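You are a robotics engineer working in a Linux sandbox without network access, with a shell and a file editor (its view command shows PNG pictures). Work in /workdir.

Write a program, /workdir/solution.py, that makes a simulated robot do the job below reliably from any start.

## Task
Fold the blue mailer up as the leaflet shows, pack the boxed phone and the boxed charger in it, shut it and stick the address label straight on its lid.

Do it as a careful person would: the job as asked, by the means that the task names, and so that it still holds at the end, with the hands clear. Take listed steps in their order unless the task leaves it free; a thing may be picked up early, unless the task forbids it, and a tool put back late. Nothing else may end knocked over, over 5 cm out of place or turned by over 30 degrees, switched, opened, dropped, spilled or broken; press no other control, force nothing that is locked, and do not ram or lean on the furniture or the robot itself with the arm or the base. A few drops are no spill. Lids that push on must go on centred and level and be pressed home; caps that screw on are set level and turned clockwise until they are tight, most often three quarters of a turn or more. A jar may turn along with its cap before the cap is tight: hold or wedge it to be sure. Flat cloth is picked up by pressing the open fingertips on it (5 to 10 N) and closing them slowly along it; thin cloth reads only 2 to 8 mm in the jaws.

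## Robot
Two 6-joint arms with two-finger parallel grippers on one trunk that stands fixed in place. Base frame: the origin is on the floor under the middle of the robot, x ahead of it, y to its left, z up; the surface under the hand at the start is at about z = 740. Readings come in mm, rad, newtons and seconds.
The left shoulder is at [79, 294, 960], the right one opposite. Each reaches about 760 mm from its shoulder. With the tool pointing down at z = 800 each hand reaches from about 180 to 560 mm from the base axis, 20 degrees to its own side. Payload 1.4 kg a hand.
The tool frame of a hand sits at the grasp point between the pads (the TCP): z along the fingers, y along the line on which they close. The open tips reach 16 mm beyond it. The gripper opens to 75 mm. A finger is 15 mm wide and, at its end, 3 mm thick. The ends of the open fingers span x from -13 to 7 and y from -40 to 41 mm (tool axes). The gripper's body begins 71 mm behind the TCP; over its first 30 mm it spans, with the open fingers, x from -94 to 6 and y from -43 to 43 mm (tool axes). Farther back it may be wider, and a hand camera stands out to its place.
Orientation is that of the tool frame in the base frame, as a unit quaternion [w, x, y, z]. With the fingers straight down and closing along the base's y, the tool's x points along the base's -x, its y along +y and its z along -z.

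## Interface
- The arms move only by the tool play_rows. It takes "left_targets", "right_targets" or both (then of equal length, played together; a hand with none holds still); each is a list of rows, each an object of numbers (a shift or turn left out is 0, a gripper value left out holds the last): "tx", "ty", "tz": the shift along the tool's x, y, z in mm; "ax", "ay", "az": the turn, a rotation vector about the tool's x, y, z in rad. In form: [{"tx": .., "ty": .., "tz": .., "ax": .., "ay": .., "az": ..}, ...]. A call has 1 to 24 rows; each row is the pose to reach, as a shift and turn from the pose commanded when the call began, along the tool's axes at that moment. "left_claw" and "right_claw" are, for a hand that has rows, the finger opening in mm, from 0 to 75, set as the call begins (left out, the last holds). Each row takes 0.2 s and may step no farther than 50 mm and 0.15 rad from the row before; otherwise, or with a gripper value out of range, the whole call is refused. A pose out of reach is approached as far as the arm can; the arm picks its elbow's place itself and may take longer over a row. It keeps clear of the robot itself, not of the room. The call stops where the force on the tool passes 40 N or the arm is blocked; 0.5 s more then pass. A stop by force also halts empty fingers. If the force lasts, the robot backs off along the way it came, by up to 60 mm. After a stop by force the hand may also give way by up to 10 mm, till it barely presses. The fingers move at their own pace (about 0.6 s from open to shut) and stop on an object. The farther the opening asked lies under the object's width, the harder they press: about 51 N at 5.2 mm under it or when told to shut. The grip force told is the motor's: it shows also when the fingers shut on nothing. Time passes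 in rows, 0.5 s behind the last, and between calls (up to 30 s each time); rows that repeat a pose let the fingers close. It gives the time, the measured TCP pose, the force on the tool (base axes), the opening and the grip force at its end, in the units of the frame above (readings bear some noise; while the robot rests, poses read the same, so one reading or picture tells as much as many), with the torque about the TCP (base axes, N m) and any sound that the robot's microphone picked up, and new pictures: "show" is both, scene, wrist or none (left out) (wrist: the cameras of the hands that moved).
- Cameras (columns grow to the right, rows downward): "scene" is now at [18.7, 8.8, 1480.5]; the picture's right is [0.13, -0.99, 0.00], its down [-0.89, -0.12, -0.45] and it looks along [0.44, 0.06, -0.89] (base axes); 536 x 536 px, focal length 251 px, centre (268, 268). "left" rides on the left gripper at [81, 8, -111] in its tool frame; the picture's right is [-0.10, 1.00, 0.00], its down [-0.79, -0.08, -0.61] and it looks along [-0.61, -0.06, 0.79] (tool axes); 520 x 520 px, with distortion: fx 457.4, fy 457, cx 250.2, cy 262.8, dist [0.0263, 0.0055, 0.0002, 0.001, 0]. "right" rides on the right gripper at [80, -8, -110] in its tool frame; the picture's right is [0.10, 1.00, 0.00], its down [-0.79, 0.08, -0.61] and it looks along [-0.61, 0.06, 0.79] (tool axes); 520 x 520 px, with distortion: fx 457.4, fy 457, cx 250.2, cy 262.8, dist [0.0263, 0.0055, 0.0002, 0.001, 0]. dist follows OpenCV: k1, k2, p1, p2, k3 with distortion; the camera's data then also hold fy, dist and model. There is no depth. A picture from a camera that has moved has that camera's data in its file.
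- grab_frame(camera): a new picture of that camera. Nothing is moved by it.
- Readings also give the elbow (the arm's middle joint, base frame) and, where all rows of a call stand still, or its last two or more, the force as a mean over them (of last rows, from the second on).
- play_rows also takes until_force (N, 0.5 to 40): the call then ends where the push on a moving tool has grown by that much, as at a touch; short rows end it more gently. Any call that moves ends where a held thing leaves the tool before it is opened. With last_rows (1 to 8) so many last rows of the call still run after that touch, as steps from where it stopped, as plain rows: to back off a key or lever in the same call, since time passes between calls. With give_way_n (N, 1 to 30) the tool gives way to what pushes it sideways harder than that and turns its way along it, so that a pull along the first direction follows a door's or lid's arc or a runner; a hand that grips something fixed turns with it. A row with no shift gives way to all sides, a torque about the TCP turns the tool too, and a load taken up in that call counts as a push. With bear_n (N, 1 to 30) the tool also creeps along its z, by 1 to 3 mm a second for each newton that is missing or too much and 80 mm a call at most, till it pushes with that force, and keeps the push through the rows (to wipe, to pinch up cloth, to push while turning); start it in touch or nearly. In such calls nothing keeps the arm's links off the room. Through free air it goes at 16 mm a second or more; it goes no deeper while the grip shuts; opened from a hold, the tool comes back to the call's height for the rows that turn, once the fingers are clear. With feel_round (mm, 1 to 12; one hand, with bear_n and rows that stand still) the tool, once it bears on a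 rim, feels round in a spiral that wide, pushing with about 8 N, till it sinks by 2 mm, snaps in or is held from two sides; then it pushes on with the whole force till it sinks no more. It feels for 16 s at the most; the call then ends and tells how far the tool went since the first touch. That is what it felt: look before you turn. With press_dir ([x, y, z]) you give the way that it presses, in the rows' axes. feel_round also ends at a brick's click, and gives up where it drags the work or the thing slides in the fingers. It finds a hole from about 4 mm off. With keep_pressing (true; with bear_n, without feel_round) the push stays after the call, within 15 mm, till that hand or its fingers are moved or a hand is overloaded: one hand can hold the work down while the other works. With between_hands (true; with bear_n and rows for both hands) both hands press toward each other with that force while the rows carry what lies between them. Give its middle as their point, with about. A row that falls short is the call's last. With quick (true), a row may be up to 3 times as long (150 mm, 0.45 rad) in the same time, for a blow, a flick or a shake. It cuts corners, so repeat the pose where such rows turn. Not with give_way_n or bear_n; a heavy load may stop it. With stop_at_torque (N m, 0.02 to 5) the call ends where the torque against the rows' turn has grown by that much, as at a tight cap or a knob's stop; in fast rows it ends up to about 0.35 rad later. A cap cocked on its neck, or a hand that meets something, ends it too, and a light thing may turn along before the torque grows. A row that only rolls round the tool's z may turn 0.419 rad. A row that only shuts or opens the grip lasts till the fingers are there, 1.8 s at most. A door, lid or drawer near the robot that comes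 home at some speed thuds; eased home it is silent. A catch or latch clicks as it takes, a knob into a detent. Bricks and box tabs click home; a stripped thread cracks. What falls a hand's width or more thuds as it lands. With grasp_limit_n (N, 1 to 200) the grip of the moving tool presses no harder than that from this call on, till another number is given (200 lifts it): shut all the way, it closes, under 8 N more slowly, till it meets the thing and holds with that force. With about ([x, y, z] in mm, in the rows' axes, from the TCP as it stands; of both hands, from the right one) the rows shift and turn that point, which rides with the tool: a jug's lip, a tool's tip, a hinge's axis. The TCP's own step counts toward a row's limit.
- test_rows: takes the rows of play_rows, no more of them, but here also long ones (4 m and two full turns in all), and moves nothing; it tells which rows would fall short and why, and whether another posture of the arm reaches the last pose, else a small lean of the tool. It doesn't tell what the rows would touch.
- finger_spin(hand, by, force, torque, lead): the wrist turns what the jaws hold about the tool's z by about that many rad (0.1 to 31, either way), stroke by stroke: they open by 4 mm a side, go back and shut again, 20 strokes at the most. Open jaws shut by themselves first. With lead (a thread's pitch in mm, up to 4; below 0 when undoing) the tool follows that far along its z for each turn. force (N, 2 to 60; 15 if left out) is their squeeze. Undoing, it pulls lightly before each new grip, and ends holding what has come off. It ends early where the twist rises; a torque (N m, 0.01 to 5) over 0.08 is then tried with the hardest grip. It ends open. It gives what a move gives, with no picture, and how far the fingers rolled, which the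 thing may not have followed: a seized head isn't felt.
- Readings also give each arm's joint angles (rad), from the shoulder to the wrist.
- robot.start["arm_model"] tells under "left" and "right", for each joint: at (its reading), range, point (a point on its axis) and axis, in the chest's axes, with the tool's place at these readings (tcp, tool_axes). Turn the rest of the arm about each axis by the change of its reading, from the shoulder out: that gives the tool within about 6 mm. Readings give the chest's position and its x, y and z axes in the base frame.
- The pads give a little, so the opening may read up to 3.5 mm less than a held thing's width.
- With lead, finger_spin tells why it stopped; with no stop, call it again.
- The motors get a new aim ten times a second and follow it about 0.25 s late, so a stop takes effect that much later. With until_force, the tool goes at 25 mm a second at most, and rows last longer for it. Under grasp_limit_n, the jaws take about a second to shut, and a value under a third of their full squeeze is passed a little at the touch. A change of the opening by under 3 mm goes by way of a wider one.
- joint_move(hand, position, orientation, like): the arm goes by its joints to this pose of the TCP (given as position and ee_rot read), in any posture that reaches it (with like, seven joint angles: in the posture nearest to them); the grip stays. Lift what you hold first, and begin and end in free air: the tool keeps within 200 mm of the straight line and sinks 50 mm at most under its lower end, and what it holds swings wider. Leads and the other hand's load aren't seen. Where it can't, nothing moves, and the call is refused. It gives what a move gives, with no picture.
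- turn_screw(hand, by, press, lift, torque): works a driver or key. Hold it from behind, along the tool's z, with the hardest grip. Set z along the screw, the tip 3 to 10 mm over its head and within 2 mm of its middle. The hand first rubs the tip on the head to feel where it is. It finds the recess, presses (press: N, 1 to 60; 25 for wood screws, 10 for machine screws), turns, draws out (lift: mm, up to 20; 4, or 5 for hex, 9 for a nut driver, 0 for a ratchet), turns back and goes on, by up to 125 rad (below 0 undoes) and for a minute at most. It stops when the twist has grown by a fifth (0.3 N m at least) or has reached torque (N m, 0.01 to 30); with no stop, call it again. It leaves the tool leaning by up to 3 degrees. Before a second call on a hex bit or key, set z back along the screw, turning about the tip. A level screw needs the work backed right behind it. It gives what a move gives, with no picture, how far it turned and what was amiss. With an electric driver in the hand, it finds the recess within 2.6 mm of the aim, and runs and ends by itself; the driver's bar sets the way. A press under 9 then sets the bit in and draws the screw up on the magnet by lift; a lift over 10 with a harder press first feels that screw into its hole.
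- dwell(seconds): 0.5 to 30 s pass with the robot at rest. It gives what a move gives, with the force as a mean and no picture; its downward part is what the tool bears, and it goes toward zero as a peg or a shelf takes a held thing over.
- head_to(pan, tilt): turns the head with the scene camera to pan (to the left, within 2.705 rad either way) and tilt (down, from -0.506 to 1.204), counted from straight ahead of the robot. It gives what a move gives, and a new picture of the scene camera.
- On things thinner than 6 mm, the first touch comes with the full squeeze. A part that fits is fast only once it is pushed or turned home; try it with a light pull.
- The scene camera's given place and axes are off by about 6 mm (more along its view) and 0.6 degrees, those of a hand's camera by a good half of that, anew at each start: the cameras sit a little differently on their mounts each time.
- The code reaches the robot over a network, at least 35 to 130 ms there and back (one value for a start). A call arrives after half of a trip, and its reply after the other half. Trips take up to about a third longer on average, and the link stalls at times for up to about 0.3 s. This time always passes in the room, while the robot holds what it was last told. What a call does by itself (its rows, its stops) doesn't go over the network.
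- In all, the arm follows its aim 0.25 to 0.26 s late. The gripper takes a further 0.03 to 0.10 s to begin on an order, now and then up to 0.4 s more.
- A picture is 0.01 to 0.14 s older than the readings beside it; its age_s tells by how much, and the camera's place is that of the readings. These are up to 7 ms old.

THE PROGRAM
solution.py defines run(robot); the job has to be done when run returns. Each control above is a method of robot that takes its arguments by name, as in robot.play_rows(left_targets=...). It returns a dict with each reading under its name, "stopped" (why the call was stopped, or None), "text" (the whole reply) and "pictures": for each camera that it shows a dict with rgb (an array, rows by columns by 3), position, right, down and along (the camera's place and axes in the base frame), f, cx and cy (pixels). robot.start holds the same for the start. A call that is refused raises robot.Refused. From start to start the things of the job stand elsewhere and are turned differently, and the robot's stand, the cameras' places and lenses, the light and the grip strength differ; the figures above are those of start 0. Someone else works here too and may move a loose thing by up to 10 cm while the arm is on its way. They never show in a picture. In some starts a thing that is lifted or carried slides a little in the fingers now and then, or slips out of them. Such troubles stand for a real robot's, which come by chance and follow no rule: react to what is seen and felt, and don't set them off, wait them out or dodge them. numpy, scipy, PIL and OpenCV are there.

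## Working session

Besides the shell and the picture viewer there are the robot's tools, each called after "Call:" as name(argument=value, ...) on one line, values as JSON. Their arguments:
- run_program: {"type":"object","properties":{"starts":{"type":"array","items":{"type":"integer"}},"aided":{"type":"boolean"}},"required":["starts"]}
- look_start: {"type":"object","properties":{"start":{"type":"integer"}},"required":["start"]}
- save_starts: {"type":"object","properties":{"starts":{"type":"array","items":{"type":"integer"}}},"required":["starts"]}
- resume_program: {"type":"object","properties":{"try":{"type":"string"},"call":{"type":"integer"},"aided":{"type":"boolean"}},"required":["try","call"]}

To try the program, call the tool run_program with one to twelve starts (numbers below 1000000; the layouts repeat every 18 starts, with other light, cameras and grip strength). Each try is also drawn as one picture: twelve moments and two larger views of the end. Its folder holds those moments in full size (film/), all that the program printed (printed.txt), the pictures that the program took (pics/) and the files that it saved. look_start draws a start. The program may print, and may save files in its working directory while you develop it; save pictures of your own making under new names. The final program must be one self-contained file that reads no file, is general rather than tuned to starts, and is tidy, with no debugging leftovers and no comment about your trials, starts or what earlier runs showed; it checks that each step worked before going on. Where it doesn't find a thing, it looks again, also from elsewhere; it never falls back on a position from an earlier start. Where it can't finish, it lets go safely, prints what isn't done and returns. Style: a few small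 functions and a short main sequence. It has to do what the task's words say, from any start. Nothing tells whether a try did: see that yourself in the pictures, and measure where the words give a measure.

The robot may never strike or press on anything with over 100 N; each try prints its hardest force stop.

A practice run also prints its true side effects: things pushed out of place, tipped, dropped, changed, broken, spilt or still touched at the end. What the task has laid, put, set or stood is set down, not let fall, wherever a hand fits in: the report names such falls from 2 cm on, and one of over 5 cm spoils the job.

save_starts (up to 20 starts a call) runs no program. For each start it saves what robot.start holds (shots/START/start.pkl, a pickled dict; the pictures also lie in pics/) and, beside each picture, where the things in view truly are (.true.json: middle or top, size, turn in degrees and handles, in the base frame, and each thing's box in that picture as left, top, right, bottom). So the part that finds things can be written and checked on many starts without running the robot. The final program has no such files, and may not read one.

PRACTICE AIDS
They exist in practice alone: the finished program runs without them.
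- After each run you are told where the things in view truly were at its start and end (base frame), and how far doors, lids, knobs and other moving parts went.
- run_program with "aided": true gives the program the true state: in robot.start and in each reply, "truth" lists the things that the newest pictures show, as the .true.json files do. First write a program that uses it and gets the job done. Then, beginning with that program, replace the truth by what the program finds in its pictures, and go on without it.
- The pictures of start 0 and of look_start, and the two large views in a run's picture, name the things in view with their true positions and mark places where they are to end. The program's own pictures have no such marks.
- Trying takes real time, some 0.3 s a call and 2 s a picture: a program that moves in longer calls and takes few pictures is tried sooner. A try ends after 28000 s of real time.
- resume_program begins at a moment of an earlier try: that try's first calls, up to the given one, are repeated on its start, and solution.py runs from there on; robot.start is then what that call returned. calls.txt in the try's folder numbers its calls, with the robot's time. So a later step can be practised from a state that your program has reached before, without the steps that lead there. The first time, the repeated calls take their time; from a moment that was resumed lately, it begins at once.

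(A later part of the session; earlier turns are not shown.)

Call:
run_program(starts=[90,91,92,95,97,100,93,101,103,105,106,107], aided=true)

```text
start 90: the program ran to its end; ended at 1345 s after 697 calls; force stops 1, the hardest at 40 N; side effects: none; picture: runs/099_start90/film.png
truly, at the start (base frame, mm): blue mailer middle [376.0, 36.0, 741.0], turned -86.0 degrees; boxed phone middle [547.0, -158.0, 749.0], turned 46.0 degrees; blue mailer inside top [380.0, 37.0, 743.0], turned -86.0 degrees; boxed charger middle [366.0, -279.0, 750.0], turned 77.0 degrees; address label middle [414.0, 384.0, 815.0], turned -90.0 degrees; blue mailer left wall top middle [363.0, 196.0, 741.0], turned to -0.0 degrees (shut 90.0, open 0.0); blue mailer left outer wall middle [366.0, 161.0, 741.0], turned to -0.0 degrees (shut 90.0, open 0.0); blue mailer right inner wall middle [391.0, -157.0, 741.0], turned to -0.0 degrees (shut 90.0, open 0.0); blue mailer left inner wall middle [360.0, 229.0, 741.0], turned to -0.0 degrees (shut 90.0, open 0.0); blue mailer right wall top middle [388.0, -123.0, 741.0], turned to -0.0 degrees (shut 90.0, open 0.0); blue mailer left front ear middle [286.0, 142.0, 741.0], turned to -0.0 degrees (shut 90.0, open 0.0); blue mailer right outer wall middle [385.0, -88.0, 741.0], turned to -0.0 degrees (shut 90.0, open 0.0); blue mailer left back ear middle [448.0, 155.0, 741.0], turned to 0.0 degrees (shut 90.0, open 0.0); blue mailer right front ear middle [303.0, -82.0, 741.0], turned to -0.0 degrees (shut 90.0, open 0.0); blue mailer right back ear middle [466.0, -70.0, 741.0], turned to 0.0 degrees (shut 90.0, open 0.0); blue mailer front wall middle [293.0, 30.0, 741.0], turned to 0.0 degrees (shut 90.0, open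 0.0)
truly, at the end (base frame, mm): blue mailer middle [379.0, 40.0, 741.0], turned -86.0 degrees; address label middle [380.0, 19.0, 805.0], turned -86.0 degrees; blue mailer left wall top middle [373.0, 130.0, 805.0], turned to 86.2 degrees (shut 90.0, open 0.0); blue mailer left front ear middle [341.0, 128.0, 774.0], turned to 89.4 degrees (shut 90.0, open 0.0); blue mailer left outer wall middle [373.0, 133.0, 773.0], turned to 89.6 degrees (shut 90.0, open 0.0); blue mailer left lid wing middle [375.0, 121.0, 779.0], turned to 92.2 degrees (shut 90.0, open 0.0); blue mailer left inner wall middle [373.0, 126.0, 774.0], turned to 93.1 degrees (shut 90.0, open 0.0); label feeder middle [457.0, 384.0, 777.0], turned -90.0 degrees; blue mailer right wall top middle [385.0, -50.0, 805.0], turned to 88.8 degrees (shut 90.0, open 0.0); blue mailer lid middle [379.0, 40.0, 802.0], turned to 91.4 degrees (shut 90.0, open 0.0); blue mailer right front ear middle [352.0, -52.0, 774.0], turned to 89.6 degrees (shut 90.0, open 0.0); blue mailer front wall middle [324.0, 36.0, 772.0], turned to 83.3 degrees (shut 90.0, open 0.0); blue mailer tuck flap middle [330.0, 37.0, 772.0], turned to 88.0 degrees (shut 90.0, open 0.0); blue mailer right outer wall middle [385.0, -54.0, 773.0], turned to 89.6 degrees (shut 90.0, open 0.0); blue mailer right inner wall middle [385.0, -47.0, 774.0], turned to 90.5 degrees (shut 90.0, open 0.0); blue mailer right lid wing middle [386.0, -41.0, 779.0], turned to 92.2 degrees (shut 90.0, open 0.0)
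truly, parts that move: blue mailer left wall top turns from 90 (shut) to 0 (open) degrees: -0 at the start, -1.6 to 91.8 on the way, 86.2 at the end; blue mailer left outer wall turns from 90 (shut) to 0 (open) degrees: -0 at the start, -0 to 90.4 on the way, 89.6 at the end; blue mailer right inner wall turns from 90 (shut) to 0 (open) degrees: -0 at the start, -0.2 to 109.4 on the way, 90.5 at the end; blue mailer left inner wall turns from 90 (shut) to 0 (open) degrees: -0 at the start, -0.2 to 109 on the way, 93.1 at the end; blue mailer right wall top turns from 90 (shut) to 0 (open) degrees: -0 at the start, -0.5 to 90.2 on the way, 88.8 at the end; blue mailer left front ear turns from 90 (shut) to 0 (open) degrees: -0 at the start, -25.2 to 172 on the way, 89.4 at the end; blue mailer right outer wall turns from 90 (shut) to 0 (open) degrees: -0 at the start, -0.7 to 90.4 on the way, 89.6 at the end; blue mailer left back ear turns from 90 (shut) to 0 (open) degrees: 0 at the start, -27.5 to 172 on the way, 89.5 at the end
END 697 M[379 40 3.8] lt=86 lo=90 ri=90 li=93 rt=89 lfe=89 ro=90 lbe=90 rfe=90 rbe=90 F=83 rw=92 B=91 Lid=91 lw=92 Tk=88

start 91: the program ran to its end; ended at 1536 s after 829 calls; force stops 2, the hardest at 40 N; side effects: none; picture: runs/099_start91/film.png
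truly, at the start (base frame, mm): blue mailer middle [463.0, 248.0, 741.0], turned -98.0 degrees; boxed phone middle [478.0, -124.0, 749.0], turned -39.0 degrees; blue mailer inside top [467.0, 248.0, 743.0], turned -98.0 degrees; boxed charger middle [563.0, 17.0, 750.0], turned 147.0 degrees; address label middle [390.0, 582.0, 815.0], turned -79.0 degrees; blue mailer right front ear middle [367.0, 148.0, 741.0], turned to -0.0 degrees (shut 90.0, open 0.0); blue mailer right inner wall middle [437.0, 56.0, 741.0], turned to -0.0 degrees (shut 90.0, open 0.0); blue mailer right wall top middle [441.0, 90.0, 741.0], turned to -0.0 degrees (shut 90.0, open 0.0); blue mailer front wall middle [381.0, 259.0, 741.0], turned to 0.0 degrees (shut 90.0, open 0.0); blue mailer right outer wall middle [446.0, 124.0, 741.0], turned to -0.0 degrees (shut 90.0, open 0.0); blue mailer left front ear middle [398.0, 371.0, 741.0], turned to -0.0 degrees (shut 90.0, open 0.0); blue mailer left outer wall middle [480.0, 372.0, 741.0], turned to 0.0 degrees (shut 90.0, open 0.0); blue mailer right back ear middle [529.0, 126.0, 741.0], turned to 0.0 degrees (shut 90.0, open 0.0); blue mailer left wall top middle [485.0, 407.0, 741.0], turned to -0.0 degrees (shut 90.0, open 0.0); blue mailer left inner wall middle [490.0, 440.0, 742.0], turned to -0.0 degrees (shut 90.0, open 0.0); blue mailer back wall middle [546.0, 237.0, 741.0], turned to -0.0 degrees (shut 90.0, open 0.0)
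truly, at the end (base frame, mm): blue mailer middle [349.0, 83.0, 741.0], turned -104.0 degrees; address label middle [351.0, 60.0, 804.0], turned -108.0 degrees; blue mailer left wall top middle [372.0, 171.0, 805.0], turned to 83.5 degrees (shut 90.0, open 0.0); blue mailer left front ear middle [340.0, 179.0, 774.0], turned to 89.7 degrees (shut 90.0, open 0.0); blue mailer left lid wing middle [371.0, 163.0, 779.0], turned to 89.1 degrees (shut 90.0, open 0.0); blue mailer left outer wall middle [372.0, 174.0, 773.0], turned to 89.6 degrees (shut 90.0, open 0.0); blue mailer left inner wall middle [371.0, 167.0, 775.0], turned to 95.8 degrees (shut 90.0, open 0.0); blue mailer lid middle [349.0, 83.0, 802.0], turned to 91.4 degrees (shut 90.0, open 0.0); blue mailer front wall middle [295.0, 97.0, 772.0], turned to 82.7 degrees (shut 90.0, open 0.0); blue mailer tuck flap middle [302.0, 96.0, 772.0], turned to 88.0 degrees (shut 90.0, open 0.0); blue mailer back wall middle [398.0, 71.0, 773.0], turned to 91.2 degrees (shut 90.0, open 0.0); blue mailer right wall top middle [327.0, -4.0, 805.0], turned to 79.6 degrees (shut 90.0, open 0.0); blue mailer right front ear middle [295.0, 4.0, 774.0], turned to 89.4 degrees (shut 90.0, open 0.0); blue mailer right lid wing middle [330.0, 3.0, 779.0], turned to 89.1 degrees (shut 90.0, open 0.0); blue mailer right inner wall middle [328.0, 0.0, 775.0], turned to 99.6 degrees (shut 90.0, open 0.0); blue mailer right outer wall middle [326.0, -7.0, 773.0], turned to 89.6 degrees (shut 90.0, open 0.0)
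truly, parts that move: blue mailer right front ear turns from 90 (shut) to 0 (open) degrees: -0 at the start, -24.1 to 172 on the way, 89.4 at the end; blue mailer right inner wall turns from 90 (shut) to 0 (open) degrees: -0 at the start, -0.4 to 108.2 on the way, 99.6 at the end; blue mailer right wall top turns from 90 (shut) to 0 (open) degrees: -0 at the start, -0.5 to 89.4 on the way, 79.6 at the end; blue mailer front wall turns from 90 (shut) to 0 (open) degrees: 0 at the start, 0 to 147.9 on the way, 82.7 at the end; blue mailer right outer wall turns from 90 (shut) to 0 (open) degrees: -0 at the start, -0.8 to 90.4 on the way, 89.6 at the end; blue mailer left front ear turns from 90 (shut) to 0 (open) degrees: -0 at the start, -24.1 to 172 on the way, 89.7 at the end; blue mailer left outer wall turns from 90 (shut) to 0 (open) degrees: 0 at the start, 0 to 89.8 on the way, 89.6 at the end; blue mailer right back ear turns from 90 (shut) to 0 (open) degrees: 0 at the start, -29 to 169.6 on the way, 89.5 at the end
END 829 M[349 83 -14.2] rfe=89 ri=100 rt=80 F=83 ro=90 lfe=90 lo=90 rbe=90 lt=84 li=96 B=91 rw=89 lbe=90 Lid=91 Tk=88 lw=89

start 92: the program ran to its end; ended at 1459 s after 771 calls; force stops 2, the hardest at 40 N; side effects: none; picture: runs/099_start92/film.png
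truly, at the start (base frame, mm): blue mailer middle [428.0, 134.0, 742.0], turned -73.0 degrees; boxed phone middle [393.0, -251.0, 749.0], turned -35.0 degrees; blue mailer inside top [431.0, 135.0, 743.0], turned -73.0 degrees; boxed charger middle [574.0, -226.0, 750.0], turned -20.0 degrees; address label middle [444.0, 425.0, 815.0], turned -80.0 degrees; blue mailer left front ear middle [317.0, 218.0, 741.0], turned to -0.0 degrees (shut 90.0, open 0.0); blue mailer left outer wall middle [392.0, 253.0, 742.0], turned to -0.0 degrees (shut 90.0, open 0.0); blue mailer front wall middle [348.0, 110.0, 741.0], turned to 0.0 degrees (shut 90.0, open 0.0); blue mailer left wall top middle [382.0, 287.0, 742.0], turned to -0.0 degrees (shut 90.0, open 0.0); blue mailer right front ear middle [382.0, 3.0, 741.0], turned to -0.0 degrees (shut 90.0, open 0.0); blue mailer left inner wall middle [372.0, 319.0, 742.0], turned to -0.0 degrees (shut 90.0, open 0.0); blue mailer left back ear middle [474.0, 265.0, 742.0], turned to 0.0 degrees (shut 90.0, open 0.0); blue mailer back wall middle [507.0, 157.0, 742.0], turned to -0.0 degrees (shut 90.0, open 0.0); blue mailer right inner wall middle [483.0, -52.0, 742.0], turned to -0.0 degrees (shut 90.0, open 0.0); blue mailer right wall top middle [473.0, -20.0, 742.0], turned to -0.0 degrees (shut 90.0, open 0.0); blue mailer right outer wall middle [463.0, 14.0, 742.0], turned to 0.0 degrees (shut 90.0, open 0.0)
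truly, at the end (base frame, mm): blue mailer middle [360.0, 70.0, 741.0], turned -91.0 degrees; boxed phone middle [393.0, -310.0, 749.0], turned -35.0 degrees; blue mailer inside top [364.0, 70.0, 743.0], turned -91.0 degrees; boxed charger middle [513.0, -229.0, 750.0], turned -16.0 degrees; address label middle [444.0, 425.0, 815.0], turned -80.0 degrees; blue mailer right lid wing middle [422.0, -36.0, 854.0], turned to 7.4 degrees (shut 90.0, open 0.0); blue mailer left lid wing middle [427.0, 174.0, 854.0], turned to 5.3 degrees (shut 90.0, open 0.0); blue mailer left wall top middle [362.0, 203.0, 794.0], turned to 36.5 degrees (shut 90.0, open 0.0); blue mailer left inner wall middle [362.0, 174.0, 806.0], turned to 75.5 degrees (shut 90.0, open 0.0); blue mailer tuck flap middle [438.0, 69.0, 930.0], turned to -1.2 degrees (shut 90.0, open 0.0); blue mailer right back ear middle [391.0, -20.0, 774.0], turned to 88.8 degrees (shut 90.0, open 0.0); blue mailer left outer wall middle [362.0, 183.0, 766.0], turned to 51.7 degrees (shut 90.0, open 0.0); blue mailer lid middle [427.0, 69.0, 853.0], turned to -0.4 degrees (shut 90.0, open 0.0); blue mailer left back ear middle [395.0, 160.0, 774.0], turned to 89.2 degrees (shut 90.0, open 0.0); blue mailer right front ear middle [322.0, -27.0, 775.0], turned to 69.5 degrees (shut 90.0, open 0.0); blue mailer left front ear middle [327.0, 161.0, 775.0], turned to 89.2 degrees (shut 90.0, open 0.0)
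truly, parts that move: blue mailer left front ear turns from 90 (shut) to 0 (open) degrees: -0 at the start, -24.2 to 172 on the way, 89.2 at the end; blue mailer left outer wall turns from 90 (shut) to 0 (open) degrees: -0 at the start, -0 to 91.1 on the way, 51.7 at the end; blue mailer front wall turns from 90 (shut) to 0 (open) degrees: 0 at the start, 0 to 148.2 on the way, 79.4 at the end; blue mailer left wall top turns from 90 (shut) to 0 (open) degrees: -0 at the start, -0.5 to 64 on the way, 36.5 at the end; blue mailer right front ear turns from 90 (shut) to 0 (open) degrees: -0 at the start, -24.2 to 172 on the way, 69.5 at the end; blue mailer left inner wall turns from 90 (shut) to 0 (open) degrees: -0 at the start, -0 to 135.1 on the way, 75.5 at the end; blue mailer left back ear turns from 90 (shut) to 0 (open) degrees: 0 at the start, -27.8 to 171.9 on the way, 89.2 at the end; blue mailer back wall turns from 90 (shut) to 0 (open) degrees: -0 at the start, -0.4 to 148.6 on the way, 82.3 at the end
fold the left wall FAILED Trouble('it does not work') 771 M[360 70 -1.0] lfe=89 lo=52 F=79 lt=36 rfe=70 li=76 lbe=89 B=82 rbe=89 rw=7 lw=5

start 95: the program ran to its end; ended at 1378 s after 712 calls; force stops 1, the hardest at 40 N; side effects: none; picture: runs/099_start95/film.png
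truly, at the start (base frame, mm): blue mailer middle [419.0, 102.0, 741.0], turned -121.0 degrees; boxed phone middle [368.0, -188.0, 749.0], turned 177.0 degrees; blue mailer inside top [423.0, 100.0, 743.0], turned -121.0 degrees; boxed charger middle [546.0, -204.0, 750.0], turned 47.0 degrees; address label middle [375.0, 544.0, 815.0], turned -94.0 degrees; blue mailer left front ear middle [407.0, 240.0, 741.0], turned to -0.0 degrees (shut 90.0, open 0.0); blue mailer front wall middle [348.0, 144.0, 741.0], turned to 0.0 degrees (shut 90.0, open 0.0); blue mailer right inner wall middle [320.0, -65.0, 741.0], turned to -0.0 degrees (shut 90.0, open 0.0); blue mailer right wall top middle [338.0, -35.0, 741.0], turned to -0.0 degrees (shut 90.0, open 0.0); blue mailer left outer wall middle [483.0, 210.0, 741.0], turned to -0.0 degrees (shut 90.0, open 0.0); blue mailer right outer wall middle [355.0, -5.0, 741.0], turned to -0.0 degrees (shut 90.0, open 0.0); blue mailer right front ear middle [292.0, 47.0, 741.0], turned to -0.0 degrees (shut 90.0, open 0.0); blue mailer left wall top middle [501.0, 239.0, 741.0], turned to -0.0 degrees (shut 90.0, open 0.0); blue mailer left inner wall middle [518.0, 269.0, 741.0], turned to -0.0 degrees (shut 90.0, open 0.0); blue mailer right back ear middle [432.0, -36.0, 741.0], turned to 0.0 degrees (shut 90.0, open 0.0); blue mailer left back ear middle [547.0, 157.0, 741.0], turned to 0.0 degrees (shut 90.0, open 0.0)
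truly, at the end (base frame, mm): blue mailer middle [345.0, 99.0, 741.0], turned -94.0 degrees; boxed phone middle [416.0, -246.0, 749.0], turned 169.0 degrees; blue mailer inside top [349.0, 99.0, 743.0], turned -94.0 degrees; boxed charger middle [320.0, -351.0, 750.0], turned 47.0 degrees; address label middle [375.0, 544.0, 815.0], turned -94.0 degrees; blue mailer right lid wing middle [400.0, -10.0, 854.0], turned to 7.8 degrees (shut 90.0, open 0.0); blue mailer left lid wing middle [418.0, 199.0, 854.0], turned to 4.1 degrees (shut 90.0, open 0.0); blue mailer left inner wall middle [353.0, 203.0, 808.0], turned to 75.9 degrees (shut 90.0, open 0.0); blue mailer tuck flap middle [423.0, 93.0, 930.0], turned to -1.1 degrees (shut 90.0, open 0.0); blue mailer left wall top middle [355.0, 232.0, 794.0], turned to 33.5 degrees (shut 90.0, open 0.0); blue mailer left front ear middle [317.0, 192.0, 775.0], turned to 88.5 degrees (shut 90.0, open 0.0); blue mailer right back ear middle [371.0, 7.0, 774.0], turned to 89.3 degrees (shut 90.0, open 0.0); blue mailer lid middle [411.0, 94.0, 853.0], turned to -0.5 degrees (shut 90.0, open 0.0); blue mailer left outer wall middle [354.0, 212.0, 766.0], turned to 51.7 degrees (shut 90.0, open 0.0); blue mailer right front ear middle [301.0, 4.0, 775.0], turned to 67.8 degrees (shut 90.0, open 0.0); blue mailer right inner wall middle [330.0, -94.0, 742.0], turned to -0.1 degrees (shut 90.0, open 0.0)
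truly, parts that move: blue mailer left front ear turns from 90 (shut) to 0 (open) degrees: -0 at the start, -25.3 to 172 on the way, 88.5 at the end; blue mailer front wall turns from 90 (shut) to 0 (open) degrees: 0 at the start, 0 to 148.6 on the way, 78.6 at the end; blue mailer right inner wall turns from 90 (shut) to 0 (open) degrees: -0 at the start, -0.1 to 0.4 on the way, -0.1 at the end; blue mailer right wall top turns from 90 (shut) to 0 (open) degrees: -0 at the start, -0.4 to 0.2 on the way, -0.1 at the end; blue mailer left outer wall turns from 90 (shut) to 0 (open) degrees: -0 at the start, -0 to 90.5 on the way, 51.7 at the end; blue mailer right outer wall turns from 90 (shut) to 0 (open) degrees: -0 at the start, -0.8 to 3.5 on the way, 0.5 at the end; blue mailer right front ear turns from 90 (shut) to 0 (open) degrees: -0 at the start, -25.3 to 172 on the way, 67.8 at the end; blue mailer left wall top turns from 90 (shut) to 0 (open) degrees: -0 at the start, -0.3 to 65.4 on the way, 33.5 at the end
fold the left wall FAILED Trouble('it does not work') 712 M[345 99 -4.0] lfe=88 F=79 lo=52 rfe=68 lt=34 li=76 rbe=89 lbe=89 rw=8 B=83 lw=4

start 97: the program ran to its end; ended at 1318 s after 684 calls; force stops 0; side effects: none; picture: runs/099_start97/film.png
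truly, at the start (base frame, mm): blue mailer middle [420.0, 10.0, 741.0], turned -79.0 degrees; boxed phone middle [402.0, -365.0, 749.0], turned 33.0 degrees; blue mailer inside top [424.0, 11.0, 743.0], turned -79.0 degrees; boxed charger middle [501.0, -314.0, 750.0], turned -18.0 degrees; address label middle [353.0, 388.0, 815.0], turned -109.0 degrees; blue mailer left front ear middle [320.0, 106.0, 741.0], turned to -0.0 degrees (shut 90.0, open 0.0); blue mailer left outer wall middle [398.0, 133.0, 741.0], turned to -0.0 degrees (shut 90.0, open 0.0); blue mailer left wall top middle [391.0, 167.0, 741.0], turned to -0.0 degrees (shut 90.0, open 0.0); blue mailer front wall middle [339.0, -5.0, 741.0], turned to 0.0 degrees (shut 90.0, open 0.0); blue mailer left inner wall middle [385.0, 200.0, 741.0], turned to -0.0 degrees (shut 90.0, open 0.0); blue mailer right front ear middle [361.0, -116.0, 741.0], turned to -0.0 degrees (shut 90.0, open 0.0); blue mailer left back ear middle [480.0, 136.0, 741.0], turned to 0.0 degrees (shut 90.0, open 0.0); blue mailer back wall middle [502.0, 25.0, 741.0], turned to -0.0 degrees (shut 90.0, open 0.0); blue mailer right outer wall middle [443.0, -113.0, 741.0], turned to -0.0 degrees (shut 90.0, open 0.0); blue mailer right wall top middle [450.0, -147.0, 741.0], turned to -0.0 degrees (shut 90.0, open 0.0); blue mailer right inner wall middle [456.0, -181.0, 741.0], turned to -0.0 degrees (shut 90.0, open 0.0)
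truly, at the end (base frame, mm): blue mailer middle [361.0, 17.0, 741.0], turned -116.0 degrees; address label middle [353.0, 3.0, 804.0], turned -116.0 degrees; label feeder middle [393.0, 373.0, 777.0], turned -109.0 degrees; blue mailer right wall top middle [321.0, -64.0, 805.0], turned to 89.5 degrees (shut 90.0, open 0.0); blue mailer left wall top middle [401.0, 98.0, 805.0], turned to 88.7 degrees (shut 90.0, open 0.0); blue mailer left front ear middle [372.0, 113.0, 774.0], turned to 89.4 degrees (shut 90.0, open 0.0); blue mailer right outer wall middle [320.0, -67.0, 773.0], turned to 89.6 degrees (shut 90.0, open 0.0); blue mailer right lid wing middle [326.0, -57.0, 779.0], turned to 89.1 degrees (shut 90.0, open 0.0); blue mailer right inner wall middle [323.0, -60.0, 774.0], turned to 89.8 degrees (shut 90.0, open 0.0); blue mailer right front ear middle [292.0, -49.0, 774.0], turned to 89.4 degrees (shut 90.0, open 0.0); blue mailer left outer wall middle [403.0, 101.0, 773.0], turned to 89.6 degrees (shut 90.0, open 0.0); blue mailer left lid wing middle [399.0, 91.0, 779.0], turned to 89.1 degrees (shut 90.0, open 0.0); blue mailer left inner wall middle [399.0, 95.0, 774.0], turned to 90.6 degrees (shut 90.0, open 0.0); blue mailer front wall middle [312.0, 42.0, 773.0], turned to 83.5 degrees (shut 90.0, open 0.0); blue mailer tuck flap middle [317.0, 39.0, 772.0], turned to 88.0 degrees (shut 90.0, open 0.0); blue mailer lid middle [361.0, 17.0, 802.0], turned to 91.4 degrees (shut 90.0, open 0.0)
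truly, parts that move: blue mailer left front ear turns from 90 (shut) to 0 (open) degrees: -0 at the start, -24.3 to 172 on the way, 89.4 at the end; blue mailer left outer wall turns from 90 (shut) to 0 (open) degrees: -0 at the start, -0 to 90.4 on the way, 89.6 at the end; blue mailer left wall top turns from 90 (shut) to 0 (open) degrees: -0 at the start, -1.2 to 89.5 on the way, 88.7 at the end; blue mailer front wall turns from 90 (shut) to 0 (open) degrees: 0 at the start, 0 to 148.2 on the way, 83.5 at the end; blue mailer left inner wall turns from 90 (shut) to 0 (open) degrees: -0 at the start, -0 to 109.6 on the way, 90.6 at the end; blue mailer right front ear turns from 90 (shut) to 0 (open) degrees: -0 at the start, -24.3 to 172 on the way, 89.4 at the end; blue mailer left back ear turns from 90 (shut) to 0 (open) degrees: 0 at the start, -27.7 to 172 on the way, 89.9 at the end; blue mailer back wall turns from 90 (shut) to 0 (open) degrees: -0 at the start, -0.5 to 148.4 on the way, 91.2 at the end
END 684 M[361 17 -26.2] lfe=89 lo=90 lt=89 F=84 li=91 rfe=89 lbe=90 B=91 ro=90 rt=90 ri=90 rbe=90 rw=89 lw=89 Lid=91 Tk=88

start 100: the program ran to its end; ended at 1553 s after 839 calls; force stops 0; side effects: none; picture: runs/099_start100/film.png
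truly, at the start (base frame, mm): blue mailer middle [416.0, 26.0, 741.0], turned -72.0 degrees; boxed phone middle [413.0, -379.0, 749.0], turned -5.0 degrees; blue mailer inside top [420.0, 27.0, 743.0], turned -72.0 degrees; boxed charger middle [514.0, -248.0, 750.0], turned -82.0 degrees; address label middle [425.0, 374.0, 815.0], turned -102.0 degrees; blue mailer left front ear middle [303.0, 107.0, 741.0], turned to -0.0 degrees (shut 90.0, open 0.0); blue mailer left outer wall middle [377.0, 144.0, 741.0], turned to -0.0 degrees (shut 90.0, open 0.0); blue mailer left wall top middle [366.0, 177.0, 741.0], turned to -0.0 degrees (shut 90.0, open 0.0); blue mailer left inner wall middle [355.0, 210.0, 741.0], turned to -0.0 degrees (shut 90.0, open 0.0); blue mailer front wall middle [337.0, 0.0, 741.0], turned to 0.0 degrees (shut 90.0, open 0.0); blue mailer left back ear middle [458.0, 158.0, 741.0], turned to 0.0 degrees (shut 90.0, open 0.0); blue mailer back wall middle [495.0, 52.0, 741.0], turned to -0.0 degrees (shut 90.0, open 0.0); blue mailer left lid wing middle [539.0, 177.0, 741.0], turned to 0.0 degrees (shut 90.0, open 0.0); label feeder middle [467.0, 365.0, 777.0], turned -102.0 degrees; blue mailer right front ear middle [374.0, -107.0, 741.0], turned to -0.0 degrees (shut 90.0, open 0.0); blue mailer lid middle [572.0, 77.0, 741.0], turned to -0.0 degrees (shut 90.0, open 0.0)
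truly, at the end (base frame, mm): blue mailer middle [367.0, 11.0, 741.0], turned -91.0 degrees; boxed phone middle [362.0, 5.0, 752.0], turned -1.0 degrees; address label middle [367.0, -4.0, 805.0], turned -91.0 degrees; blue mailer left wall top middle [369.0, 101.0, 805.0], turned to 81.1 degrees (shut 90.0, open 0.0); blue mailer right wall top middle [366.0, -79.0, 805.0], turned to 77.2 degrees (shut 90.0, open 0.0); blue mailer left front ear middle [336.0, 101.0, 774.0], turned to 89.5 degrees (shut 90.0, open 0.0); blue mailer left outer wall middle [369.0, 104.0, 773.0], turned to 89.6 degrees (shut 90.0, open 0.0); blue mailer right front ear middle [333.0, -79.0, 774.0], turned to 89.4 degrees (shut 90.0, open 0.0); label feeder middle [467.0, 365.0, 777.0], turned -102.0 degrees; blue mailer left inner wall middle [369.0, 97.0, 775.0], turned to 98.2 degrees (shut 90.0, open 0.0); blue mailer left lid wing middle [370.0, 92.0, 779.0], turned to 92.1 degrees (shut 90.0, open 0.0); blue mailer right outer wall middle [366.0, -83.0, 773.0], turned to 89.7 degrees (shut 90.0, open 0.0); blue mailer right inner wall middle [366.0, -76.0, 775.0], turned to 102.0 degrees (shut 90.0, open 0.0); blue mailer right lid wing middle [367.0, -71.0, 779.0], turned to 91.6 degrees (shut 90.0, open 0.0); blue mailer lid middle [368.0, 11.0, 802.0], turned to 91.4 degrees (shut 90.0, open 0.0); blue mailer front wall middle [312.0, 12.0, 772.0], turned to 82.4 degrees (shut 90.0, open 0.0)
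truly, parts that move: blue mailer left front ear turns from 90 (shut) to 0 (open) degrees: -0 at the start, -23.8 to 172 on the way, 89.5 at the end; blue mailer left outer wall turns from 90 (shut) to 0 (open) degrees: -0 at the start, -0 to 90.5 on the way, 89.6 at the end; blue mailer left wall top turns from 90 (shut) to 0 (open) degrees: -0 at the start, -1.5 to 90.3 on the way, 81.1 at the end; blue mailer left inner wall turns from 90 (shut) to 0 (open) degrees: -0 at the start, -0.4 to 109.7 on the way, 98.2 at the end; blue mailer front wall turns from 90 (shut) to 0 (open) degrees: 0 at the start, 0 to 147.9 on the way, 82.4 at the end; blue mailer left back ear turns from 90 (shut) to 0 (open) degrees: 0 at the start, -26.5 to 167.7 on the way, 89.5 at the end; blue mailer back wall turns from 90 (shut) to 0 (open) degrees: -0 at the start, -0.9 to 147.8 on the way, 91.2 at the end; blue mailer left lid wing turns from 90 (shut) to 0 (open) degrees: 0 at the start, -0.2 to 172 on the way, 92.1 at the end
END 839 M[367 11 -0.9] lfe=90 lo=90 lt=81 li=98 F=82 lbe=90 B=91 lw=92 rfe=89 Lid=91 ri=102 rt=77 ro=90 rbe=90 rw=92 Tk=88

start 93: the program ran to its end; ended at 1325 s after 701 calls; force stops 1, the hardest at 40 N; side effects: none; picture: runs/099_start93/film.png
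truly, at the start (base frame, mm): blue mailer middle [367.0, 50.0, 741.0], turned -96.0 degrees; boxed phone middle [354.0, -320.0, 749.0], turned 104.0 degrees; blue mailer inside top [371.0, 50.0, 743.0], turned -96.0 degrees; boxed charger middle [474.0, -181.0, 750.0], turned -45.0 degrees; address label middle [468.0, 358.0, 815.0], turned -101.0 degrees; blue mailer right inner wall middle [347.0, -143.0, 741.0], turned to -0.0 degrees (shut 90.0, open 0.0); blue mailer right wall top middle [351.0, -109.0, 741.0], turned to -0.0 degrees (shut 90.0, open 0.0); blue mailer right outer wall middle [354.0, -74.0, 741.0], turned to -0.0 degrees (shut 90.0, open 0.0); blue mailer right front ear middle [274.0, -53.0, 741.0], turned to -0.0 degrees (shut 90.0, open 0.0); blue mailer right back ear middle [437.0, -70.0, 741.0], turned to 0.0 degrees (shut 90.0, open 0.0); blue mailer front wall middle [285.0, 59.0, 741.0], turned to 0.0 degrees (shut 90.0, open 0.0); blue mailer left front ear middle [298.0, 171.0, 741.0], turned to -0.0 degrees (shut 90.0, open 0.0); blue mailer right lid wing middle [520.0, -71.0, 741.0], turned to 0.0 degrees (shut 90.0, open 0.0); blue mailer back wall middle [450.0, 41.0, 741.0], turned to -0.0 degrees (shut 90.0, open 0.0); blue mailer left outer wall middle [380.0, 174.0, 741.0], turned to -0.0 degrees (shut 90.0, open 0.0); blue mailer left wall top middle [384.0, 209.0, 741.0], turned to -0.0 degrees (shut 90.0, open 0.0)
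truly, at the end (base frame, mm): blue mailer middle [364.0, 14.0, 741.0], turned -93.0 degrees; boxed phone middle [354.0, -320.0, 749.0], turned 104.0 degrees; blue mailer inside top [368.0, 14.0, 743.0], turned -93.0 degrees; boxed charger middle [503.0, -245.0, 750.0], turned -46.0 degrees; address label middle [468.0, 358.0, 815.0], turned -101.0 degrees; blue mailer right lid wing middle [426.0, -94.0, 853.0], turned to 6.9 degrees (shut 90.0, open 0.0); blue mailer left lid wing middle [436.0, 116.0, 853.0], turned to 5.5 degrees (shut 90.0, open 0.0); blue mailer left inner wall middle [369.0, 117.0, 806.0], turned to 71.6 degrees (shut 90.0, open 0.0); blue mailer left wall top middle [370.0, 147.0, 794.0], turned to 40.1 degrees (shut 90.0, open 0.0); blue mailer tuck flap middle [447.0, 10.0, 930.0], turned to -1.2 degrees (shut 90.0, open 0.0); blue mailer right back ear middle [394.0, -78.0, 775.0], turned to 88.3 degrees (shut 90.0, open 0.0); blue mailer left outer wall middle [369.0, 127.0, 766.0], turned to 51.1 degrees (shut 90.0, open 0.0); blue mailer lid middle [434.0, 11.0, 853.0], turned to -0.4 degrees (shut 90.0, open 0.0); blue mailer left back ear middle [402.0, 103.0, 775.0], turned to 88.9 degrees (shut 90.0, open 0.0); blue mailer right front ear middle [325.0, -82.0, 775.0], turned to 69.9 degrees (shut 90.0, open 0.0); blue mailer left front ear middle [334.0, 107.0, 775.0], turned to 86.7 degrees (shut 90.0, open 0.0)
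truly, parts that move: blue mailer right inner wall turns from 90 (shut) to 0 (open) degrees: -0 at the start, -0 to 0.3 on the way, -0 at the end; blue mailer right wall top turns from 90 (shut) to 0 (open) degrees: -0 at the start, -0.3 to 0.2 on the way, -0.3 at the end; blue mailer right outer wall turns from 90 (shut) to 0 (open) degrees: -0 at the start, -0.8 to 1.6 on the way, 0.3 at the end; blue mailer right front ear turns from 90 (shut) to 0 (open) degrees: -0 at the start, -26.5 to 172 on the way, 69.9 at the end; blue mailer right back ear turns from 90 (shut) to 0 (open) degrees: 0 at the start, -26.3 to 172 on the way, 88.3 at the end; blue mailer front wall turns from 90 (shut) to 0 (open) degrees: 0 at the start, -0.2 to 149 on the way, 80.3 at the end; blue mailer left front ear turns from 90 (shut) to 0 (open) degrees: -0 at the start, -26.5 to 168.5 on the way, 86.7 at the end; blue mailer right lid wing turns from 90 (shut) to 0 (open) degrees: 0 at the start, 0 to 23.2 on the way, 6.9 at the end
fold the left wall FAILED Trouble('it does not work') 701 M[364 14 -3.0] rfe=70 rbe=88 F=80 lfe=87 rw=7 B=81 lo=51 lt=40 li=72 lbe=89 lw=6

start 101: the program ran to its end; ended at 1395 s after 739 calls; force stops 2, the hardest at 40 N; side effects: none; picture: runs/099_start101/film.png
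truly, at the start (base frame, mm): blue mailer middle [371.0, 120.0, 741.0], turned -117.0 degrees; boxed phone middle [282.0, -300.0, 749.0], turned 60.0 degrees; blue mailer inside top [374.0, 118.0, 743.0], turned -117.0 degrees; boxed charger middle [437.0, -247.0, 750.0], turned 45.0 degrees; address label middle [394.0, 444.0, 815.0], turned -105.0 degrees; blue mailer right inner wall middle [282.0, -52.0, 741.0], turned to -0.0 degrees (shut 90.0, open 0.0); blue mailer right wall top middle [297.0, -22.0, 741.0], turned to -0.0 degrees (shut 90.0, open 0.0); blue mailer left front ear middle [350.0, 257.0, 741.0], turned to -0.0 degrees (shut 90.0, open 0.0); blue mailer front wall middle [297.0, 158.0, 741.0], turned to 0.0 degrees (shut 90.0, open 0.0); blue mailer right outer wall middle [313.0, 9.0, 741.0], turned to -0.0 degrees (shut 90.0, open 0.0); blue mailer right back ear middle [391.0, -18.0, 741.0], turned to 0.0 degrees (shut 90.0, open 0.0); blue mailer left outer wall middle [428.0, 231.0, 741.0], turned to -0.0 degrees (shut 90.0, open 0.0); blue mailer left wall top middle [444.0, 262.0, 741.0], turned to -0.0 degrees (shut 90.0, open 0.0); blue mailer right lid wing middle [468.0, -49.0, 741.0], turned to 0.0 degrees (shut 90.0, open 0.0); blue mailer left inner wall middle [460.0, 292.0, 741.0], turned to -0.0 degrees (shut 90.0, open 0.0); blue mailer left back ear middle [495.0, 182.0, 741.0], turned to 0.0 degrees (shut 90.0, open 0.0)
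truly, at the end (base frame, mm): blue mailer middle [357.0, 75.0, 741.0], turned -89.0 degrees; boxed phone middle [282.0, -300.0, 749.0], turned 60.0 degrees; blue mailer inside top [361.0, 75.0, 743.0], turned -89.0 degrees; boxed charger middle [466.0, -278.0, 750.0], turned 45.0 degrees; address label middle [394.0, 444.0, 815.0], turned -105.0 degrees; blue mailer left lid wing middle [423.0, 181.0, 853.0], turned to 6.6 degrees (shut 90.0, open 0.0); blue mailer right lid wing middle [426.0, -29.0, 853.0], turned to 7.7 degrees (shut 90.0, open 0.0); blue mailer left inner wall middle [355.0, 179.0, 808.0], turned to 72.7 degrees (shut 90.0, open 0.0); blue mailer left wall top middle [355.0, 208.0, 794.0], turned to 35.7 degrees (shut 90.0, open 0.0); blue mailer tuck flap middle [442.0, 76.0, 929.0], turned to -1.1 degrees (shut 90.0, open 0.0); blue mailer right back ear middle [393.0, -15.0, 775.0], turned to 88.3 degrees (shut 90.0, open 0.0); blue mailer right front ear middle [322.0, -24.0, 776.0], turned to 69.1 degrees (shut 90.0, open 0.0); blue mailer left back ear middle [389.0, 166.0, 775.0], turned to 89.2 degrees (shut 90.0, open 0.0); blue mailer left outer wall middle [355.0, 188.0, 766.0], turned to 51.1 degrees (shut 90.0, open 0.0); blue mailer lid middle [427.0, 76.0, 853.0], turned to -1.3 degrees (shut 90.0, open 0.0); blue mailer right inner wall middle [361.0, -119.0, 742.0], turned to -0.1 degrees (shut 90.0, open 0.0)
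truly, parts that move: blue mailer right inner wall turns from 90 (shut) to 0 (open) degrees: -0 at the start, -0.1 to 0.5 on the way, -0.1 at the end; blue mailer right wall top turns from 90 (shut) to 0 (open) degrees: -0 at the start, -0.4 to 0.1 on the way, -0.2 at the end; blue mailer left front ear turns from 90 (shut) to 0 (open) degrees: -0 at the start, -22.3 to 171.9 on the way, 88 at the end; blue mailer front wall turns from 90 (shut) to 0 (open) degrees: 0 at the start, 0 to 147.1 on the way, 77 at the end; blue mailer right outer wall turns from 90 (shut) to 0 (open) degrees: -0 at the start, -0.7 to 1.4 on the way, 0.3 at the end; blue mailer right back ear turns from 90 (shut) to 0 (open) degrees: 0 at the start, -25.7 to 172 on the way, 88.3 at the end; blue mailer left outer wall turns from 90 (shut) to 0 (open) degrees: -0 at the start, -0 to 92.1 on the way, 51.1 at the end; blue mailer left wall top turns from 90 (shut) to 0 (open) degrees: -0 at the start, -0.8 to 63.8 on the way, 35.7 at the end
fold the left wall FAILED Trouble('it does not work') 739 M[357 75 1.0] lfe=88 F=77 rbe=88 lo=51 lt=36 rw=8 li=73 lbe=89 rfe=69 B=81 lw=7

start 103: the program ran to its end; ended at 1445 s after 763 calls; force stops 0; side effects: none; picture: runs/099_start103/film.png
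truly, at the start (base frame, mm): blue mailer middle [410.0, 77.0, 741.0], turned -100.0 degrees; boxed phone middle [329.0, -210.0, 749.0], turned 108.0 degrees; blue mailer inside top [414.0, 76.0, 743.0], turned -100.0 degrees; boxed charger middle [478.0, -219.0, 750.0], turned -45.0 degrees; address label middle [366.0, 457.0, 815.0], turned -85.0 degrees; blue mailer right front ear middle [310.0, -20.0, 741.0], turned to -0.0 degrees (shut 90.0, open 0.0); blue mailer right wall top middle [382.0, -81.0, 741.0], turned to -0.0 degrees (shut 90.0, open 0.0); blue mailer right inner wall middle [376.0, -114.0, 741.0], turned to -0.0 degrees (shut 90.0, open 0.0); blue mailer right outer wall middle [388.0, -46.0, 741.0], turned to -0.0 degrees (shut 90.0, open 0.0); blue mailer front wall middle [328.0, 91.0, 741.0], turned to 0.0 degrees (shut 90.0, open 0.0); blue mailer left front ear middle [349.0, 202.0, 741.0], turned to -0.0 degrees (shut 90.0, open 0.0); blue mailer left outer wall middle [431.0, 200.0, 741.0], turned to -0.0 degrees (shut 90.0, open 0.0); blue mailer left wall top middle [437.0, 234.0, 741.0], turned to -0.0 degrees (shut 90.0, open 0.0); blue mailer right back ear middle [471.0, -48.0, 741.0], turned to 0.0 degrees (shut 90.0, open 0.0); blue mailer left inner wall middle [443.0, 268.0, 741.0], turned to -0.0 degrees (shut 90.0, open 0.0); blue mailer left back ear middle [509.0, 174.0, 741.0], turned to 0.0 degrees (shut 90.0, open 0.0)
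truly, at the end (base frame, mm): blue mailer middle [373.0, 35.0, 741.0], turned -112.0 degrees; address label middle [367.0, 12.0, 805.0], turned -112.0 degrees; blue mailer left wall top middle [407.0, 118.0, 805.0], turned to 86.1 degrees (shut 90.0, open 0.0); blue mailer left front ear middle [377.0, 130.0, 774.0], turned to 89.4 degrees (shut 90.0, open 0.0); label feeder middle [409.0, 461.0, 777.0], turned -85.0 degrees; blue mailer right wall top middle [340.0, -49.0, 805.0], turned to 88.7 degrees (shut 90.0, open 0.0); blue mailer left lid wing middle [405.0, 110.0, 779.0], turned to 89.1 degrees (shut 90.0, open 0.0); blue mailer left outer wall middle [408.0, 121.0, 773.0], turned to 89.6 degrees (shut 90.0, open 0.0); blue mailer left inner wall middle [406.0, 115.0, 774.0], turned to 93.2 degrees (shut 90.0, open 0.0); blue mailer front wall middle [322.0, 55.0, 772.0], turned to 83.2 degrees (shut 90.0, open 0.0); blue mailer tuck flap middle [328.0, 53.0, 772.0], turned to 88.0 degrees (shut 90.0, open 0.0); blue mailer right outer wall middle [338.0, -52.0, 773.0], turned to 89.6 degrees (shut 90.0, open 0.0); blue mailer lid middle [374.0, 35.0, 802.0], turned to 91.4 degrees (shut 90.0, open 0.0); blue mailer right front ear middle [309.0, -37.0, 774.0], turned to 89.4 degrees (shut 90.0, open 0.0); blue mailer right lid wing middle [344.0, -42.0, 779.0], turned to 89.1 degrees (shut 90.0, open 0.0); blue mailer right inner wall middle [341.0, -46.0, 774.0], turned to 90.6 degrees (shut 90.0, open 0.0)
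truly, parts that move: blue mailer right front ear turns from 90 (shut) to 0 (open) degrees: -0 at the start, -23.1 to 171.8 on the way, 89.4 at the end; blue mailer right wall top turns from 90 (shut) to 0 (open) degrees: -0 at the start, -0.4 to 91.2 on the way, 88.7 at the end; blue mailer right inner wall turns from 90 (shut) to 0 (open) degrees: -0 at the start, -0.5 to 109.3 on the way, 90.6 at the end; blue mailer right outer wall turns from 90 (shut) to 0 (open) degrees: -0 at the start, -0.7 to 91.9 on the way, 89.6 at the end; blue mailer front wall turns from 90 (shut) to 0 (open) degrees: 0 at the start, 0 to 147.6 on the way, 83.2 at the end; blue mailer left front ear turns from 90 (shut) to 0 (open) degrees: -0 at the start, -23.1 to 172 on the way, 89.4 at the end; blue mailer left outer wall turns from 90 (shut) to 0 (open) degrees: -0 at the start, -0 to 91.7 on the way, 89.6 at the end; blue mailer left wall top turns from 90 (shut) to 0 (open) degrees: -0 at the start, -1.6 to 91.8 on the way, 86.1 at the end
END 763 M[373 35 -21.8] rfe=89 rt=89 ri=91 ro=90 F=83 lfe=89 lo=90 lt=86 rbe=90 li=93 lbe=90 B=91 rw=89 lw=89 Lid=91 Tk=88

start 105: the program ran to its end; ended at 1562 s after 825 calls; force stops 4, the hardest at 40 N; side effects: none; picture: runs/099_start105/film.png
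truly, at the start (base frame, mm): blue mailer middle [295.0, 89.0, 741.0], turned -53.0 degrees; boxed phone middle [254.0, -272.0, 749.0], turned 104.0 degrees; blue mailer inside top [299.0, 92.0, 743.0], turned -53.0 degrees; boxed charger middle [449.0, -210.0, 750.0], turned -104.0 degrees; address label middle [293.0, 396.0, 815.0], turned -57.0 degrees; blue mailer right front ear middle [298.0, -50.0, 741.0], turned to -0.0 degrees (shut 90.0, open 0.0); blue mailer left back ear middle [293.0, 228.0, 741.0], turned to 0.0 degrees (shut 90.0, open 0.0); blue mailer back wall middle [362.0, 139.0, 741.0], turned to -0.0 degrees (shut 90.0, open 0.0); blue mailer left lid wing middle [364.0, 272.0, 741.0], turned to 0.0 degrees (shut 90.0, open 0.0); blue mailer right wall top middle [391.0, -39.0, 741.0], turned to -0.0 degrees (shut 90.0, open 0.0); blue mailer right inner wall middle [412.0, -66.0, 741.0], turned to -0.0 degrees (shut 90.0, open 0.0); blue mailer lid middle [427.0, 188.0, 741.0], turned to -0.0 degrees (shut 90.0, open 0.0); blue mailer right outer wall middle [370.0, -11.0, 741.0], turned to -0.0 degrees (shut 90.0, open 0.0); blue mailer left outer wall middle [220.0, 189.0, 741.0], turned to -0.0 degrees (shut 90.0, open 0.0); blue mailer left wall top middle [200.0, 217.0, 741.0], turned to -0.0 degrees (shut 90.0, open 0.0); blue mailer tuck flap middle [489.0, 234.0, 741.0], turned to -0.0 degrees (shut 90.0, open 0.0)
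truly, at the end (base frame, mm): blue mailer middle [329.0, 94.0, 741.0], turned -90.0 degrees; boxed phone middle [254.0, -272.0, 749.0], turned 104.0 degrees; blue mailer inside top [333.0, 94.0, 743.0], turned -90.0 degrees; boxed charger middle [390.0, -274.0, 750.0], turned -105.0 degrees; address label middle [293.0, 396.0, 815.0], turned -57.0 degrees; blue mailer left lid wing middle [400.0, 199.0, 853.0], turned to 5.0 degrees (shut 90.0, open 0.0); blue mailer right lid wing middle [399.0, -11.0, 853.0], turned to 7.7 degrees (shut 90.0, open 0.0); blue mailer left inner wall middle [329.0, 198.0, 808.0], turned to 72.6 degrees (shut 90.0, open 0.0); blue mailer left wall top middle [329.0, 227.0, 794.0], turned to 36.2 degrees (shut 90.0, open 0.0); blue mailer tuck flap middle [419.0, 94.0, 928.0], turned to -1.2 degrees (shut 90.0, open 0.0); blue mailer left back ear middle [364.0, 184.0, 775.0], turned to 89.3 degrees (shut 90.0, open 0.0); blue mailer left outer wall middle [329.0, 207.0, 766.0], turned to 51.4 degrees (shut 90.0, open 0.0); blue mailer lid middle [402.0, 94.0, 852.0], turned to -1.3 degrees (shut 90.0, open 0.0); blue mailer right back ear middle [364.0, 4.0, 775.0], turned to 89.2 degrees (shut 90.0, open 0.0); blue mailer left front ear middle [294.0, 184.0, 776.0], turned to 88.3 degrees (shut 90.0, open 0.0); blue mailer right front ear middle [293.0, -4.0, 775.0], turned to 69.6 degrees (shut 90.0, open 0.0)
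truly, parts that move: blue mailer right front ear turns from 90 (shut) to 0 (open) degrees: -0 at the start, -22.7 to 172 on the way, 69.6 at the end; blue mailer left back ear turns from 90 (shut) to 0 (open) degrees: 0 at the start, -25.2 to 171.8 on the way, 89.3 at the end; blue mailer back wall turns from 90 (shut) to 0 (open) degrees: -0 at the start, -0.6 to 148.1 on the way, 79.6 at the end; blue mailer left lid wing turns from 90 (shut) to 0 (open) degrees: 0 at the start, 0 to 22.5 on the way, 5 at the end; blue mailer right wall top turns from 90 (shut) to 0 (open) degrees: -0 at the start, -0.3 to 0.1 on the way, -0.2 at the end; blue mailer right inner wall turns from 90 (shut) to 0 (open) degrees: -0 at the start, -0.2 to 0.4 on the way, -0.2 at the end; blue mailer lid turns from 90 (shut) to 0 (open) degrees: -0 at the start, -2 to 7.9 on the way, -1.3 at the end; blue mailer right outer wall turns from 90 (shut) to 0 (open) degrees: -0 at the start, -0.7 to 4.7 on the way, 0.4 at the end
fold the left wall FAILED Trouble('it does not work') 825 M[329 94 0.0] rfe=70 lbe=89 B=80 lw=5 lo=51 lt=36 F=78 rbe=89 li=73 rw=8 lfe=88

start 106: the program ran to its end; ended at 1541 s after 848 calls; force stops 2, the hardest at 40 N; side effects: none; picture: runs/099_start106/film.png
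truly, at the start (base frame, mm): blue mailer middle [413.0, 56.0, 741.0], turned -54.0 degrees; boxed phone middle [326.0, -315.0, 749.0], turned -23.0 degrees; blue mailer inside top [416.0, 59.0, 743.0], turned -54.0 degrees; boxed charger middle [474.0, -217.0, 750.0], turned 163.0 degrees; address label middle [451.0, 334.0, 815.0], turned -66.0 degrees; blue mailer left front ear middle [281.0, 99.0, 741.0], turned to -0.0 degrees (shut 90.0, open 0.0); blue mailer left outer wall middle [339.0, 157.0, 741.0], turned to -0.0 degrees (shut 90.0, open 0.0); blue mailer left wall top middle [319.0, 186.0, 741.0], turned to -0.0 degrees (shut 90.0, open 0.0); blue mailer left inner wall middle [299.0, 213.0, 741.0], turned to -0.0 degrees (shut 90.0, open 0.0); blue mailer front wall middle [346.0, 8.0, 741.0], turned to 0.0 degrees (shut 90.0, open 0.0); blue mailer left back ear middle [413.0, 195.0, 741.0], turned to 0.0 degrees (shut 90.0, open 0.0); blue mailer right front ear middle [413.0, -83.0, 741.0], turned to -0.0 degrees (shut 90.0, open 0.0); blue mailer back wall middle [480.0, 105.0, 741.0], turned to -0.0 degrees (shut 90.0, open 0.0); blue mailer left lid wing middle [484.0, 238.0, 741.0], turned to 0.0 degrees (shut 90.0, open 0.0); blue mailer lid middle [546.0, 153.0, 741.0], turned to -0.0 degrees (shut 90.0, open 0.0); blue mailer right outer wall middle [487.0, -45.0, 741.0], turned to -0.0 degrees (shut 90.0, open 0.0)
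truly, at the end (base frame, mm): blue mailer middle [372.0, 19.0, 741.0], turned -86.0 degrees; address label middle [376.0, -3.0, 805.0], turned -86.0 degrees; blue mailer left wall top middle [365.0, 109.0, 805.0], turned to 82.6 degrees (shut 90.0, open 0.0); blue mailer left front ear middle [332.0, 106.0, 774.0], turned to 89.7 degrees (shut 90.0, open 0.0); blue mailer left outer wall middle [365.0, 112.0, 773.0], turned to 89.6 degrees (shut 90.0, open 0.0); blue mailer right wall top middle [379.0, -71.0, 805.0], turned to 82.3 degrees (shut 90.0, open 0.0); blue mailer left lid wing middle [367.0, 101.0, 779.0], turned to 89.1 degrees (shut 90.0, open 0.0); blue mailer left inner wall middle [365.0, 105.0, 775.0], turned to 96.7 degrees (shut 90.0, open 0.0); blue mailer right front ear middle [346.0, -73.0, 774.0], turned to 89.5 degrees (shut 90.0, open 0.0); label feeder middle [490.0, 352.0, 777.0], turned -65.0 degrees; blue mailer right outer wall middle [379.0, -74.0, 773.0], turned to 89.6 degrees (shut 90.0, open 0.0); blue mailer right lid wing middle [380.0, -63.0, 779.0], turned to 89.1 degrees (shut 90.0, open 0.0); blue mailer right inner wall middle [379.0, -67.0, 775.0], turned to 97.0 degrees (shut 90.0, open 0.0); blue mailer lid middle [372.0, 19.0, 802.0], turned to 91.4 degrees (shut 90.0, open 0.0); blue mailer front wall middle [317.0, 15.0, 772.0], turned to 82.6 degrees (shut 90.0, open 0.0); blue mailer tuck flap middle [323.0, 15.0, 772.0], turned to 88.0 degrees (shut 90.0, open 0.0)
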